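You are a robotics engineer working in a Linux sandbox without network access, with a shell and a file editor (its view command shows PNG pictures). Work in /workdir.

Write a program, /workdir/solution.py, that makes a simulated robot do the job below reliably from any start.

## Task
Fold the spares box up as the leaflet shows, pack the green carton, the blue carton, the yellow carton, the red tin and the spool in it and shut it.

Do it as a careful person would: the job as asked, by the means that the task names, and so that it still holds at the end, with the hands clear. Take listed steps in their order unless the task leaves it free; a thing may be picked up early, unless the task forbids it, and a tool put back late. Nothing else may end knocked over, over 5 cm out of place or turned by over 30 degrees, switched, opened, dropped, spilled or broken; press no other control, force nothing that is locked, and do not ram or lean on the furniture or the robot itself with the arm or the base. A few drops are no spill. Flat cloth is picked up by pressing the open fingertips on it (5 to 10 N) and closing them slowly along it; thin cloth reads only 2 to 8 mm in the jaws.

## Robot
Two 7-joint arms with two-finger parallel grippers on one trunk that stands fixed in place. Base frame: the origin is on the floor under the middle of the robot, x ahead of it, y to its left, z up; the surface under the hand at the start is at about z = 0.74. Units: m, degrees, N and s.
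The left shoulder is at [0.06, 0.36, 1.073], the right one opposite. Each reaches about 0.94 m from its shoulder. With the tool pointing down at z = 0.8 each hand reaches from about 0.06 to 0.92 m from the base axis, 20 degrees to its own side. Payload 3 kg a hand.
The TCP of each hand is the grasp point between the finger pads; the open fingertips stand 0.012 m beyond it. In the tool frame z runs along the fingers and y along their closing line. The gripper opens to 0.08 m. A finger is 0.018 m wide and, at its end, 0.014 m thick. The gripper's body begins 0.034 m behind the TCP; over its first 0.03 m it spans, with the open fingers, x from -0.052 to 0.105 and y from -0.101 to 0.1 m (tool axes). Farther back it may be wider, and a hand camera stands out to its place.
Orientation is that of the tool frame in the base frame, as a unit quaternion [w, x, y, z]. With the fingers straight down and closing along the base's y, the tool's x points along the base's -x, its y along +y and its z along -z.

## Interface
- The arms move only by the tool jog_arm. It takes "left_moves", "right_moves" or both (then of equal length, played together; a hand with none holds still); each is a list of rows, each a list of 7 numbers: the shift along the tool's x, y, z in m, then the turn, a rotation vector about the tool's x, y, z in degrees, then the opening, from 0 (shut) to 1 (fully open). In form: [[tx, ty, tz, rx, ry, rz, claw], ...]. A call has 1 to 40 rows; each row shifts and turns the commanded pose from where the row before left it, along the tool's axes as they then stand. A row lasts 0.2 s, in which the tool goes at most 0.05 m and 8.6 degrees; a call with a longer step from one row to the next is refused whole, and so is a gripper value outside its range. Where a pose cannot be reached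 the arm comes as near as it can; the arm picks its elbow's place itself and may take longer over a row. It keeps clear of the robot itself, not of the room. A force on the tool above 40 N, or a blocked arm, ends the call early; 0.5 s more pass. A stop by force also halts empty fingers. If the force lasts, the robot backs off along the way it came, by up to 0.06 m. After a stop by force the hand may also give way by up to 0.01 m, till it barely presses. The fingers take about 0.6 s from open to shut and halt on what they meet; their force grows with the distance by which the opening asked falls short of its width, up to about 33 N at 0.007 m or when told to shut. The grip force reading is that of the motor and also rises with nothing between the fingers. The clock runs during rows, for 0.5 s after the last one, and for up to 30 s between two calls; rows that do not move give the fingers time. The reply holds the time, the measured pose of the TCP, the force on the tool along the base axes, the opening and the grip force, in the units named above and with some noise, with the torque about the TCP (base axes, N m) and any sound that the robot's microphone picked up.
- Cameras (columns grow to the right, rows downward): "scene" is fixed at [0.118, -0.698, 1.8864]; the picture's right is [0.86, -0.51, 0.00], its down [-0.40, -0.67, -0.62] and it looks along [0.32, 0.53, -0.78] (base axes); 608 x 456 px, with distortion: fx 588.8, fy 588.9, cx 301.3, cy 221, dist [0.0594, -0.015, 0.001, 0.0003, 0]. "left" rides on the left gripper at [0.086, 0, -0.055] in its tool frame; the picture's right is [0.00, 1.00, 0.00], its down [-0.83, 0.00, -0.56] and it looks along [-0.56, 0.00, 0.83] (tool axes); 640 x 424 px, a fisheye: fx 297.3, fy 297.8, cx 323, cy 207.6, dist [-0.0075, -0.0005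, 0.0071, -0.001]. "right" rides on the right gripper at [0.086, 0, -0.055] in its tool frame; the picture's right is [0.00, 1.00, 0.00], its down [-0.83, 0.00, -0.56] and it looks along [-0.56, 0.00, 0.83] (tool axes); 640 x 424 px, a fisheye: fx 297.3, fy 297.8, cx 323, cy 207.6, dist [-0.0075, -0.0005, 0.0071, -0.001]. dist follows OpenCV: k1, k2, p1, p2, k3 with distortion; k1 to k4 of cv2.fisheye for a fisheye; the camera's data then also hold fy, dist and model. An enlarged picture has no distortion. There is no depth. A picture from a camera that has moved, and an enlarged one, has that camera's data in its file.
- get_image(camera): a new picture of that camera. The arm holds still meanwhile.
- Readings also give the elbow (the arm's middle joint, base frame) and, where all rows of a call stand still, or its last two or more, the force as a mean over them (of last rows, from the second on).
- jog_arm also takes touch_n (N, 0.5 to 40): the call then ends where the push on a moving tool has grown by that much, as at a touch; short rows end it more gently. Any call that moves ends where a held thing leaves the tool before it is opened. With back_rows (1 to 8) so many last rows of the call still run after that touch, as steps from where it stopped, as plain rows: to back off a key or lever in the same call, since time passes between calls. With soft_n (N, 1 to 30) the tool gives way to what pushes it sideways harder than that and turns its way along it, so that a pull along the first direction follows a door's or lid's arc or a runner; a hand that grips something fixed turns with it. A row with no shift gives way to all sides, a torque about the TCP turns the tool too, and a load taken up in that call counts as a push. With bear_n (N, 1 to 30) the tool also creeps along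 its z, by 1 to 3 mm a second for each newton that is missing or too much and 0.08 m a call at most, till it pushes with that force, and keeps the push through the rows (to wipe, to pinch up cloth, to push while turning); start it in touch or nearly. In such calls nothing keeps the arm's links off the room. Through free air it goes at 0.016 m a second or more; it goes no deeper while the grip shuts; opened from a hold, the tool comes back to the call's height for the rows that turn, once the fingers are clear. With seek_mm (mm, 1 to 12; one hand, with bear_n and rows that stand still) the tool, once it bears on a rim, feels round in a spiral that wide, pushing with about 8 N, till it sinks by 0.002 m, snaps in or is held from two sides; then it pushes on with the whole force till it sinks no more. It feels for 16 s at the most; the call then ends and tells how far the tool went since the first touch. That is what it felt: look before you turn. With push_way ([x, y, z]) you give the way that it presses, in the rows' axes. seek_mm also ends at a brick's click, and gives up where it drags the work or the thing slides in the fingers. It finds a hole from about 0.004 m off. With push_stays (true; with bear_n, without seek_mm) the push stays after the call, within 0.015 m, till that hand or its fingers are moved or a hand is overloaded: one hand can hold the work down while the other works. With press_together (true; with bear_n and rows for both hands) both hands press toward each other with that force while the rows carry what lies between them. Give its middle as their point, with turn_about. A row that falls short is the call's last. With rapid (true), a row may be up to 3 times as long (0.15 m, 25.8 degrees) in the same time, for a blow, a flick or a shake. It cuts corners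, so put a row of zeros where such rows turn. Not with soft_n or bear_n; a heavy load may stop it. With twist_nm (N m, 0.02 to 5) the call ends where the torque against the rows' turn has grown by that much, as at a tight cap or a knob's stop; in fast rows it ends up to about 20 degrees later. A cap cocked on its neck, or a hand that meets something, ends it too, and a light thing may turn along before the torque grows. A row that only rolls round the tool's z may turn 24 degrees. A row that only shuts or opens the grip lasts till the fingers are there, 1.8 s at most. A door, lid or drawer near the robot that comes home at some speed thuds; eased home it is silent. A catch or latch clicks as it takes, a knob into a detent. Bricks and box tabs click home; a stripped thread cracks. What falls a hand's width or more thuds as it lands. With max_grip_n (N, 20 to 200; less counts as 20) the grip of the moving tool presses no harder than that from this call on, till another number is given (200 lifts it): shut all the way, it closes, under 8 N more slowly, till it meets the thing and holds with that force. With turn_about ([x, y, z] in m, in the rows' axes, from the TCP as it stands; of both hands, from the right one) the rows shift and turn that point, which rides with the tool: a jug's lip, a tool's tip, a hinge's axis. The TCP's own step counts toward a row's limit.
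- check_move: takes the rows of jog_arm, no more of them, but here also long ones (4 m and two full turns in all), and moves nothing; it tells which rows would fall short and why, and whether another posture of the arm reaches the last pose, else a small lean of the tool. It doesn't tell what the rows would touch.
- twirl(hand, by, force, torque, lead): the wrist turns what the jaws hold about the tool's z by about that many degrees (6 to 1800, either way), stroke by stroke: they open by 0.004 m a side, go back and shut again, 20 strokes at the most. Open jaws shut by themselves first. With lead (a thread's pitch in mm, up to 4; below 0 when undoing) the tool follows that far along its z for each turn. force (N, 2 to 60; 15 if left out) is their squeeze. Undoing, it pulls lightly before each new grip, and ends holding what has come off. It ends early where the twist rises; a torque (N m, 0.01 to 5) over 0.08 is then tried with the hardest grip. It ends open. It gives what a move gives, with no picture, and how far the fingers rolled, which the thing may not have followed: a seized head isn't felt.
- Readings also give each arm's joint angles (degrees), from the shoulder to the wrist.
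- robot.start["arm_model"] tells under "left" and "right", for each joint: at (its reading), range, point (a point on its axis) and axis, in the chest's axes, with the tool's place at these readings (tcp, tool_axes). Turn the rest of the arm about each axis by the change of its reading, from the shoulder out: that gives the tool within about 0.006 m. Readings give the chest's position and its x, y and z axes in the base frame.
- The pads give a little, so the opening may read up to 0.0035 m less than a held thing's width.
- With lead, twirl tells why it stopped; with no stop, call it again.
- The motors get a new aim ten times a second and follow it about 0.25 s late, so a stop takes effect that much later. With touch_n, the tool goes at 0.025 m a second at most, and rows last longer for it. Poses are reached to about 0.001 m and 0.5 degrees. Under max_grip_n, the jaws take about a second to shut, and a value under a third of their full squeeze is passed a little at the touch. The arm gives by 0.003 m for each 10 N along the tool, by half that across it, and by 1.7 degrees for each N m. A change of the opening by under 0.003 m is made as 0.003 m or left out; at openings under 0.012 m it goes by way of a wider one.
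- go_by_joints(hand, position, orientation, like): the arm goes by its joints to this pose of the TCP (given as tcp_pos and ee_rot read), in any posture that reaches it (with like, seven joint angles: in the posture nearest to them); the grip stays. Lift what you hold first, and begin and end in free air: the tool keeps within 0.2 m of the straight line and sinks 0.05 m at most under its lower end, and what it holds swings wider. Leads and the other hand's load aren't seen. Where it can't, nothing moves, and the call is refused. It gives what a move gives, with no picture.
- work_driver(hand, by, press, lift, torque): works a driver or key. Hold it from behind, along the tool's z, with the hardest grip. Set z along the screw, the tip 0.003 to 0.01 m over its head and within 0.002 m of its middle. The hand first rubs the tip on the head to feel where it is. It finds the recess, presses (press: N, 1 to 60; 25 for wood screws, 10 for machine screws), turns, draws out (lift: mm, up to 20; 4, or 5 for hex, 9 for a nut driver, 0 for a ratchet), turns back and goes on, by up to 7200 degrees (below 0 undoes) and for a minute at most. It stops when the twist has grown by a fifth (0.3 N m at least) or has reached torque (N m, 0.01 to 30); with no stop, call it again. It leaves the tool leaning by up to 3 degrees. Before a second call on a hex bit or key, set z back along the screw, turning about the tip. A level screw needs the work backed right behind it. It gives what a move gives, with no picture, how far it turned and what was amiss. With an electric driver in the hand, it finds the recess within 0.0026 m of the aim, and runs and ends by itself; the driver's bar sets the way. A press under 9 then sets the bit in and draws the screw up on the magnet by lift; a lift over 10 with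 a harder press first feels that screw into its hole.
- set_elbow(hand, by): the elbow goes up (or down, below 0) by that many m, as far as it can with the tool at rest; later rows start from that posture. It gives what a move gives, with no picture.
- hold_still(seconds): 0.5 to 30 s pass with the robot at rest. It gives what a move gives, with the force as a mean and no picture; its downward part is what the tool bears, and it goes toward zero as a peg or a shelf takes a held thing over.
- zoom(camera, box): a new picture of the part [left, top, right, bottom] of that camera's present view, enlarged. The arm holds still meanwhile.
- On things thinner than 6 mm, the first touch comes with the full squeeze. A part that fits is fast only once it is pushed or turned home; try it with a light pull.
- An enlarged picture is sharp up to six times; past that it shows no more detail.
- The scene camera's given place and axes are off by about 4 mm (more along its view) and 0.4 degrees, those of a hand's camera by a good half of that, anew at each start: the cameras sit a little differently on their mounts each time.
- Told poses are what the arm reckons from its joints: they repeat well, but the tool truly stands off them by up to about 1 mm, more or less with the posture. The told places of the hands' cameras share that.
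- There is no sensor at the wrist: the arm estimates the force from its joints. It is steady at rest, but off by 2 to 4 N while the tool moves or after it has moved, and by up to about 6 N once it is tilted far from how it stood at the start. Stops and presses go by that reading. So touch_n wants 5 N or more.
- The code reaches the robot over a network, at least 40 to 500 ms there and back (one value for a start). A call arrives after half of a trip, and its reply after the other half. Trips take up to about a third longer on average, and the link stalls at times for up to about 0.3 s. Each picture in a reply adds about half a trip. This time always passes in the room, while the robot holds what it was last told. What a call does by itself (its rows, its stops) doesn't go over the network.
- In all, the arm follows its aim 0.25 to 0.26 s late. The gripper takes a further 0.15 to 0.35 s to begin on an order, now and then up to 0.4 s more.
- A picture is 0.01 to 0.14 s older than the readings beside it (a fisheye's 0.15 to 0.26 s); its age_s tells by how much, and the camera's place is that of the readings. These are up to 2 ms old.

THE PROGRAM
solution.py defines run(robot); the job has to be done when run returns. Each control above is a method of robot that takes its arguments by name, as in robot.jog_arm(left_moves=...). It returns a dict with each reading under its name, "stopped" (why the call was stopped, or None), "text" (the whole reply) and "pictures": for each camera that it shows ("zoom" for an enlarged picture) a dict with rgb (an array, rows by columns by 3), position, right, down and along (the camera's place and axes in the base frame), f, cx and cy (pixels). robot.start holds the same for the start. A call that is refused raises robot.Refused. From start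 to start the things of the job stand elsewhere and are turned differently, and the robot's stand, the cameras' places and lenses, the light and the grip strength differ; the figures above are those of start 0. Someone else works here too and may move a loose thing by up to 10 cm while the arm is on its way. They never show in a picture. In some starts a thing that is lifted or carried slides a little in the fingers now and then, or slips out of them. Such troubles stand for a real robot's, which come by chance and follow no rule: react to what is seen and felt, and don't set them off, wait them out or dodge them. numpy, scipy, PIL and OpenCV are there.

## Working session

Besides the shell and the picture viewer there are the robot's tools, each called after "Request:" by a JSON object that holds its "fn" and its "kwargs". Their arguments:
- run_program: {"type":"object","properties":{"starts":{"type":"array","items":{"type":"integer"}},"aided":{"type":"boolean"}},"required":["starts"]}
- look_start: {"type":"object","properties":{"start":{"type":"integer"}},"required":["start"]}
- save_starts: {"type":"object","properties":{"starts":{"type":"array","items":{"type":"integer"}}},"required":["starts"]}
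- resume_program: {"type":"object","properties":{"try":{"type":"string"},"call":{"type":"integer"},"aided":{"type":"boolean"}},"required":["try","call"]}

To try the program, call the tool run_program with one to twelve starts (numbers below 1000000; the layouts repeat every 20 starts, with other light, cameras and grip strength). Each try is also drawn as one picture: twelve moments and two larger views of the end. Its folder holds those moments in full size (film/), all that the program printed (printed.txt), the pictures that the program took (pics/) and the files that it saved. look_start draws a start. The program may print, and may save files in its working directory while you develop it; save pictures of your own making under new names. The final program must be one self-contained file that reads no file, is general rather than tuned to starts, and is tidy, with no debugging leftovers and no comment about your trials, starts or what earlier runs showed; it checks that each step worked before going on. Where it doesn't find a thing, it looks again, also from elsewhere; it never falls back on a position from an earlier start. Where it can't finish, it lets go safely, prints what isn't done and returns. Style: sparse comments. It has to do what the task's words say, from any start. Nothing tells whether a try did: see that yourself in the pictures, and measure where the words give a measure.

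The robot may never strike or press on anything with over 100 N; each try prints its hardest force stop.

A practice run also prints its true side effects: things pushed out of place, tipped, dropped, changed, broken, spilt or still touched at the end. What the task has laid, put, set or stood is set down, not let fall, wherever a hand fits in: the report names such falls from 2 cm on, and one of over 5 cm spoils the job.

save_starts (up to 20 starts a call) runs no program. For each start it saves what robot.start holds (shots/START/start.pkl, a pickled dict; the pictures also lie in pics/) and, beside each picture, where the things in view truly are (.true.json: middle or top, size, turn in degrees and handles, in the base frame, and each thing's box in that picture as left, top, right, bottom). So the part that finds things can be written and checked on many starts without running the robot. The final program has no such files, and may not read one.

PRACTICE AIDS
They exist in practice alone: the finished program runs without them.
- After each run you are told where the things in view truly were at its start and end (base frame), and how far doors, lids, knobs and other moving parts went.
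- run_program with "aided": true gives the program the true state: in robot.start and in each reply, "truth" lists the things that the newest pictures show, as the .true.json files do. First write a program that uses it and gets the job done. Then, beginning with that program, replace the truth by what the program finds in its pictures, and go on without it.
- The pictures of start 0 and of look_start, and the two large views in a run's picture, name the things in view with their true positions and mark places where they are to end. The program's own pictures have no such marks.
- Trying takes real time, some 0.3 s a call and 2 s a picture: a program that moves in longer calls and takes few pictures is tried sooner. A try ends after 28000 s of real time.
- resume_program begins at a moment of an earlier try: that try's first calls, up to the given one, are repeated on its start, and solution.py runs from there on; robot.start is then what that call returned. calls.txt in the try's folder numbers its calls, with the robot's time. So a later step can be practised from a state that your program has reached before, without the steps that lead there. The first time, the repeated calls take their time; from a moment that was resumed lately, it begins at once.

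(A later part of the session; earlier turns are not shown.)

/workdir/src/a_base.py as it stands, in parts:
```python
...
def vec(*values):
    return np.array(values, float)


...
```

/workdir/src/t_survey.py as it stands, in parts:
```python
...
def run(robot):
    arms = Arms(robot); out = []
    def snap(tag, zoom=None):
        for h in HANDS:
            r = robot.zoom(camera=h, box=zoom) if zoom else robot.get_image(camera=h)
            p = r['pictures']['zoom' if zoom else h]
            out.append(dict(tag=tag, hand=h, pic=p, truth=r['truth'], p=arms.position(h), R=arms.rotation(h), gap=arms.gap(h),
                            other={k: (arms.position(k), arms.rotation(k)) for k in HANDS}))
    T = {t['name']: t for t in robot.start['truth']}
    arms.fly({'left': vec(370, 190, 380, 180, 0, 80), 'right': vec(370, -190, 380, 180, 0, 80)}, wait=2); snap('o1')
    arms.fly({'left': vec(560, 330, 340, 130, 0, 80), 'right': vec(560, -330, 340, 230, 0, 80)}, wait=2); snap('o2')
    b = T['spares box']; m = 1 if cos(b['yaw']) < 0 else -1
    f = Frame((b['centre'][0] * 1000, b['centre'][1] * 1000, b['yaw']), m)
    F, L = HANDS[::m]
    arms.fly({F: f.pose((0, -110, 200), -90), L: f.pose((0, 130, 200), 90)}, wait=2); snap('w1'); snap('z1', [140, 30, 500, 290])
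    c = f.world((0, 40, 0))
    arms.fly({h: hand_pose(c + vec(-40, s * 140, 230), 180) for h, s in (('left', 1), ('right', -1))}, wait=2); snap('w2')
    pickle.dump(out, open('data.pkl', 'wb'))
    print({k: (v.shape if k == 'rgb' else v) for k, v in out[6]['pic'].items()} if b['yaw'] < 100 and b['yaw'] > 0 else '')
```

Request:
{"fn": "run_program", "kwargs": {"starts": [24], "aided": true}}

```text
start 24: the program ran to its end; ended at 22 s after 14 calls; force stops 0; side effects: none; picture: runs/049_start24/film.png
truly, at the start (base frame, m): spares box middle [0.5, 0.117, 0.741], turned 24.0 degrees; green carton middle [0.682, 0.458, 0.757], turned -101.0 degrees; spares box inside top [0.499, 0.118, 0.743], turned 24.0 degrees; blue carton middle [0.604, 0.473, 0.757], turned -101.0 degrees; yellow carton middle [0.53, 0.486, 0.756], turned -101.0 degrees; red tin middle [0.571, -0.208, 0.755], turned -57.0 degrees; spool middle [0.487, -0.263, 0.756], turned -57.0 degrees; spares box inner wall middle [0.557, -0.011, 0.741], turned to -0.0 degrees (shut 90.0, open 0.0); spares box wall top middle [0.547, 0.011, 0.741], turned to -0.0 degrees (shut 90.0, open 0.0); black spares tray middle [0.529, -0.235, 0.747], turned -57.0 degrees; spares box front wall middle [0.537, 0.034, 0.741], turned to -0.0 degrees (shut 90.0, open 0.0); spares box left front ear middle [0.434, -0.014, 0.741], turned to -0.0 degrees (shut 90.0, open 0.0); grey spares tray middle [0.608, 0.472, 0.747], turned -101.0 degrees; spares box right lid wing middle [0.521, 0.322, 0.741], turned to 0.0 degrees (shut 90.0, open 0.0); spares box right front ear middle [0.641, 0.078, 0.741], turned to -0.0 degrees (shut 90.0, open 0.0); spares box lid flap middle [0.395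, 0.352, 0.741], turned to 0.0 degrees (shut 90.0, open 0.0)
truly, at the end (base frame, m): spares box middle [0.5, 0.117, 0.741], turned 24.0 degrees; green carton middle [0.682, 0.458, 0.757], turned -101.0 degrees; spares box inside top [0.499, 0.118, 0.743], turned 24.0 degrees; blue carton middle [0.604, 0.473, 0.757], turned -101.0 degrees; yellow carton middle [0.53, 0.486, 0.756], turned -101.0 degrees; red tin middle [0.571, -0.208, 0.755], turned -57.0 degrees; spool middle [0.487, -0.263, 0.756], turned -57.0 degrees; spares box lid middle [0.428, 0.278, 0.741], turned to -0.0 degrees (shut 90.0, open 0.0); spares box left front ear middle [0.434, -0.014, 0.741], turned to -0.0 degrees (shut 90.0, open 0.0); spares box left side middle [0.396, 0.071, 0.741], turned to 0.0 degrees (shut 90.0, open 0.0); spares box lid flap middle [0.395, 0.352, 0.741], turned to 0.0 degrees (shut 90.0, open 0.0); spares box right lid wing middle [0.521, 0.322, 0.741], turned to 0.0 degrees (shut 90.0, open 0.0); spares box front wall middle [0.537, 0.034, 0.741], turned to -0.0 degrees (shut 90.0, open 0.0); spares box back wall middle [0.463, 0.2, 0.741], turned to -0.0 degrees (shut 90.0, open 0.0); spares box wall top middle [0.547, 0.011, 0.741], turned to -0.0 degrees (shut 90.0, open 0.0); spares box inner wall middle [0.557, -0.011, 0.741], turned to -0.0 degrees (shut 90.0, open 0.0)
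truly, parts that move: spares box inner wall turns from 90 (shut) to 0 (open) degrees: -0 at the start, -0 to -0 on the way, -0 at the end; spares box wall top turns from 90 (shut) to 0 (open) degrees: -0 at the start, -0 to -0 on the way, -0 at the end; spares box front wall turns from 90 (shut) to 0 (open) degrees: -0 at the start, -0 to -0 on the way, -0 at the end; spares box left front ear turns from 90 (shut) to 0 (open) degrees: -0 at the start, -0 to -0 on the way, -0 at the end; spares box right lid wing turns from 90 (shut) to 0 (open) degrees: 0 at the start, 0 to 0 on the way, 0 at the end; spares box right front ear turns from 90 (shut) to 0 (open) degrees: -0 at the start, -0 to -0 on the way, -0 at the end; spares box lid flap turns from 90 (shut) to 0 (open) degrees: 0 at the start, 0 to 0 on the way, 0 at the end; spares box left back ear turns from 90 (shut) to 0 (open) degrees: 0 at the start, 0 to 0 on the way, 0 at the end
{'position': array([0.4122, 0.3149, 1.0068]), 'right': array([0.914 , 0.4059, 0.0011]), 'down': array([ 0.3356, -0.757 ,  0.5608]), 'along': array([ 0.2284, -0.5122, -0.8279]), 'f': 392.6, 'cx': 327.1, 'cy': 413.8, 'age_s': 0.186, 'rgb': (640, 640, 3)}
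```

```bash
cd /workdir && python3 -c "
import pickle,cv2,numpy as np
D=pickle.load(open('runs/049_start24/data.pkl','rb'))
ims=[]
for d in D:
    im=cv2.cvtColor(d['pic']['rgb'],cv2.COLOR_RGB2BGR)
    if im.shape[0]!=424: im=im[100:524].copy()
    cv2.putText(im,d['tag']+d['hand'],(5,20),0,0.7,(0,0,255),2); ims.append(im)
cv2.imwrite('tmp/v.png',np.vstack([np.hstack(ims[i:i+2]) for i in range(0,10,2)]))
print({k:v for k,v in D[0]['pic'].items() if k!='rgb'})
print(D[0]['truth'][0]); print([t for t in D[4]['truth'] if 'now' in t][0])
"
```

```text
{'position': array([0.2845, 0.1912, 1.1742]), 'right': array([-1.e-04,  1.e+00,  8.e-04]), 'down': array([ 8.276e-01, -4.000e-04,  5.613e-01]), 'along': array([ 5.614e-01,  8.000e-04, -8.276e-01]), 'f': 297.3, 'cx': 323.0, 'cy': 207.6, 'fy': 297.8, 'dist': array([-0.0075, -0.0005,  0.0071, -0.001 ]), 'model': 'fisheye', 'age_s': 0.208}
{'name': 'spares box', 'centre': [0.5, 0.117, 0.741], 'size': [0.183, 0.138, 0.003], 'yaw': 24.0, 'tilt': 0, 'foot_top_z': [0.74, 0.743]}
{'name': 'spares box wall top', 'centre': [0.547, 0.011, 0.741], 'moves': 'turns', 'axis': [-0.91, -0.41, 0.0], 'pivot': [0.545, 0.014, 0.741], 'now': -0.0, 'shut_open': [90.0, 0.0]}
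```

View /workdir/tmp/v.png

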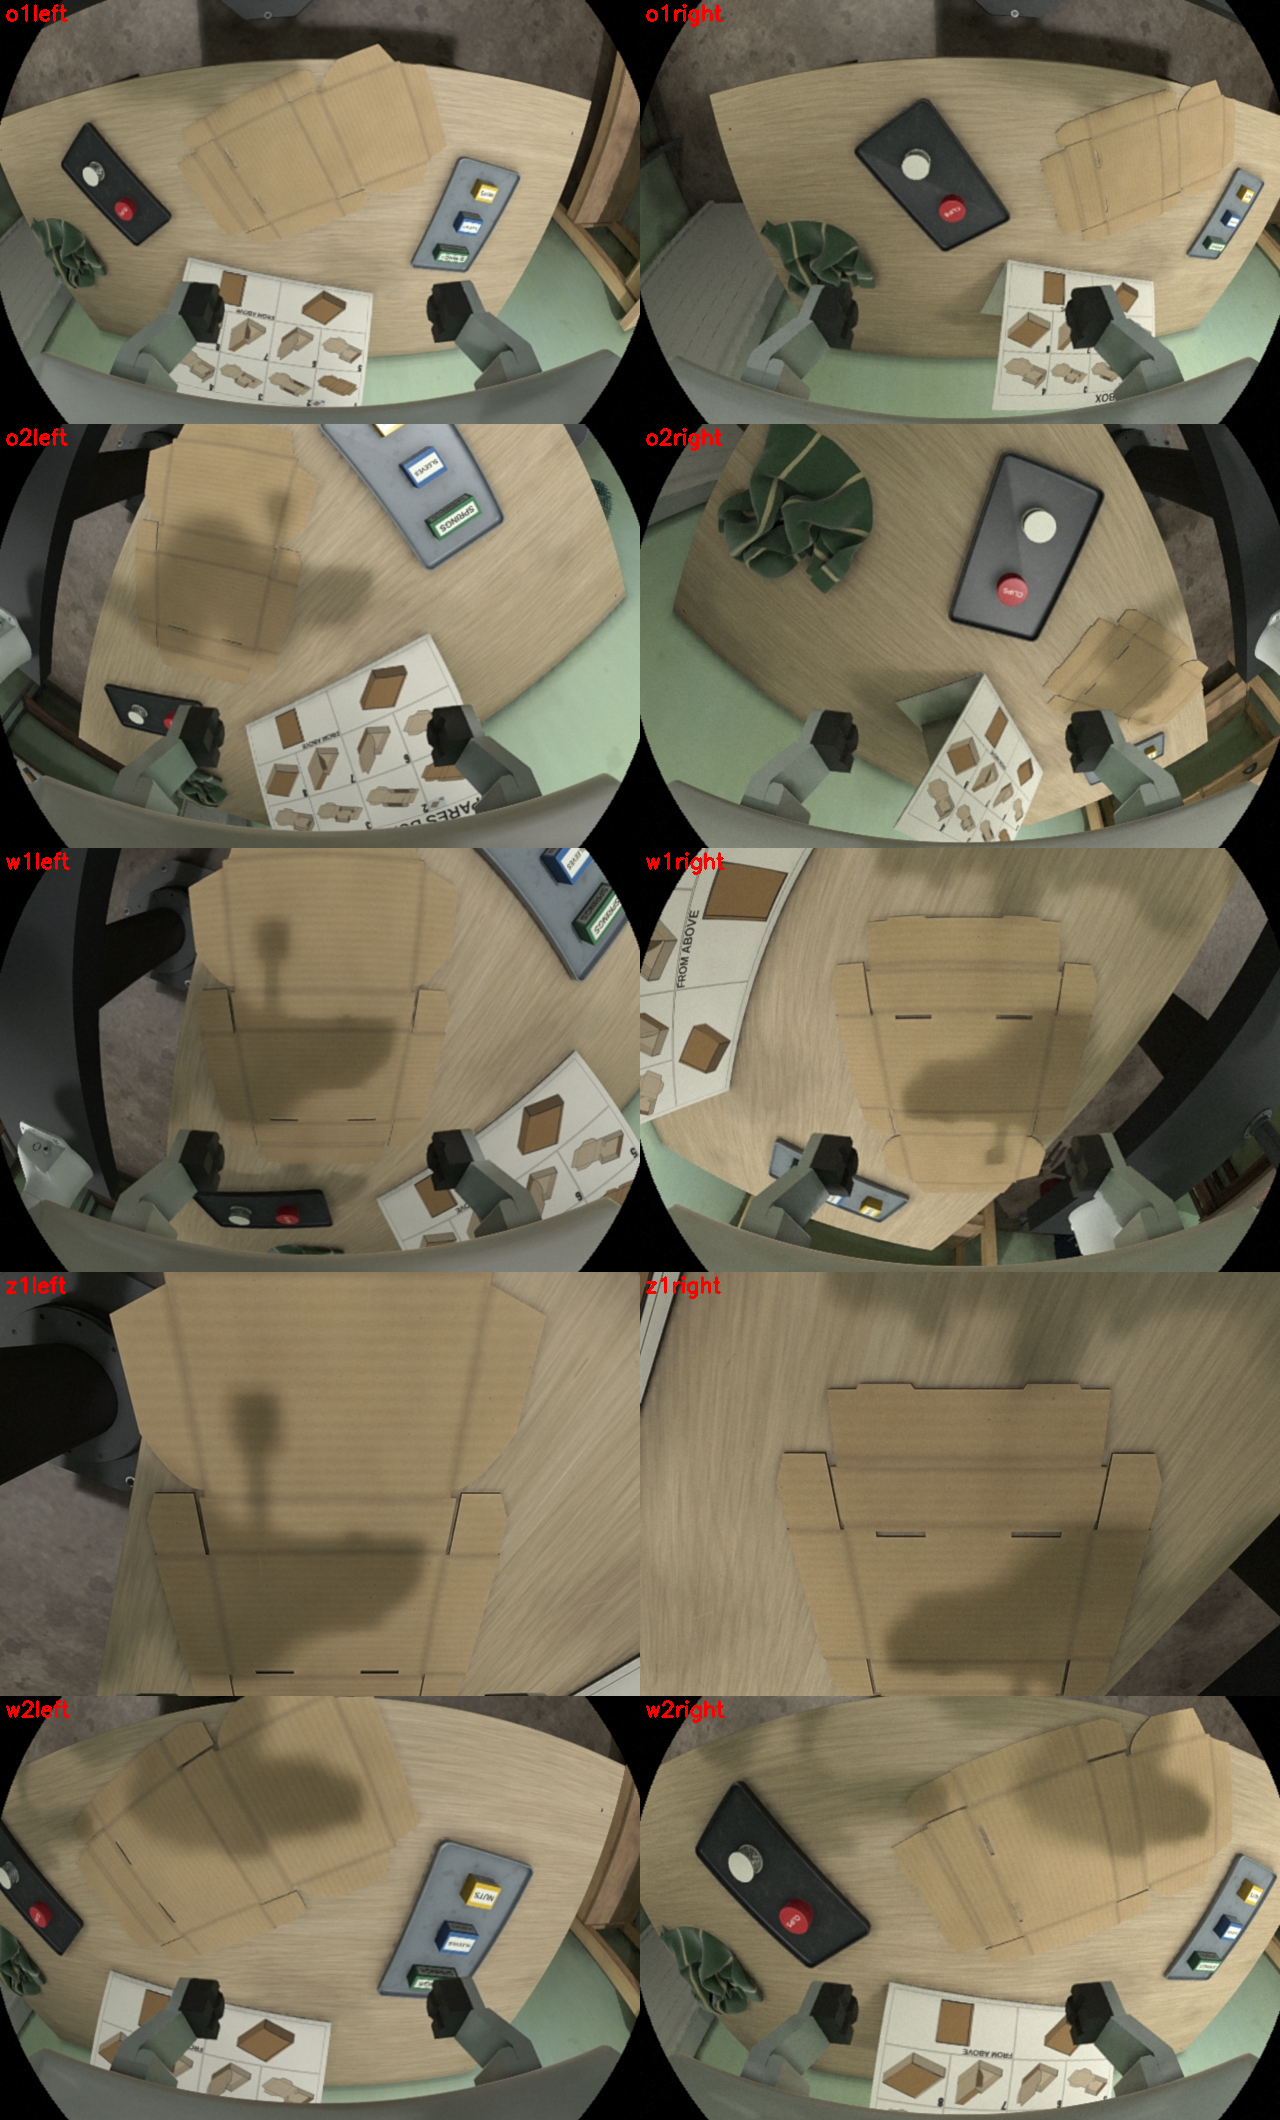

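```bash
cd /workdir && python3 - <<'EOF'
s=open('src/t_survey.py').read()
s=s.replace("vec(560, 330, 340, 130, 0, 80)","vec(540, 260, 340, 170, 0, 80)").replace("vec(560, -330, 340, 230, 0, 80)","vec(540, -260, 340, 190, 0, 80)").replace("; snap('z1', [140, 30, 500, 290])","")
s=s[:s.index("    print({k:")]
open('src/t_survey.py','w').write(s)
EOF
cat src/a_base.py src/t_survey.py > solution.py
```

```text
(no output)
```

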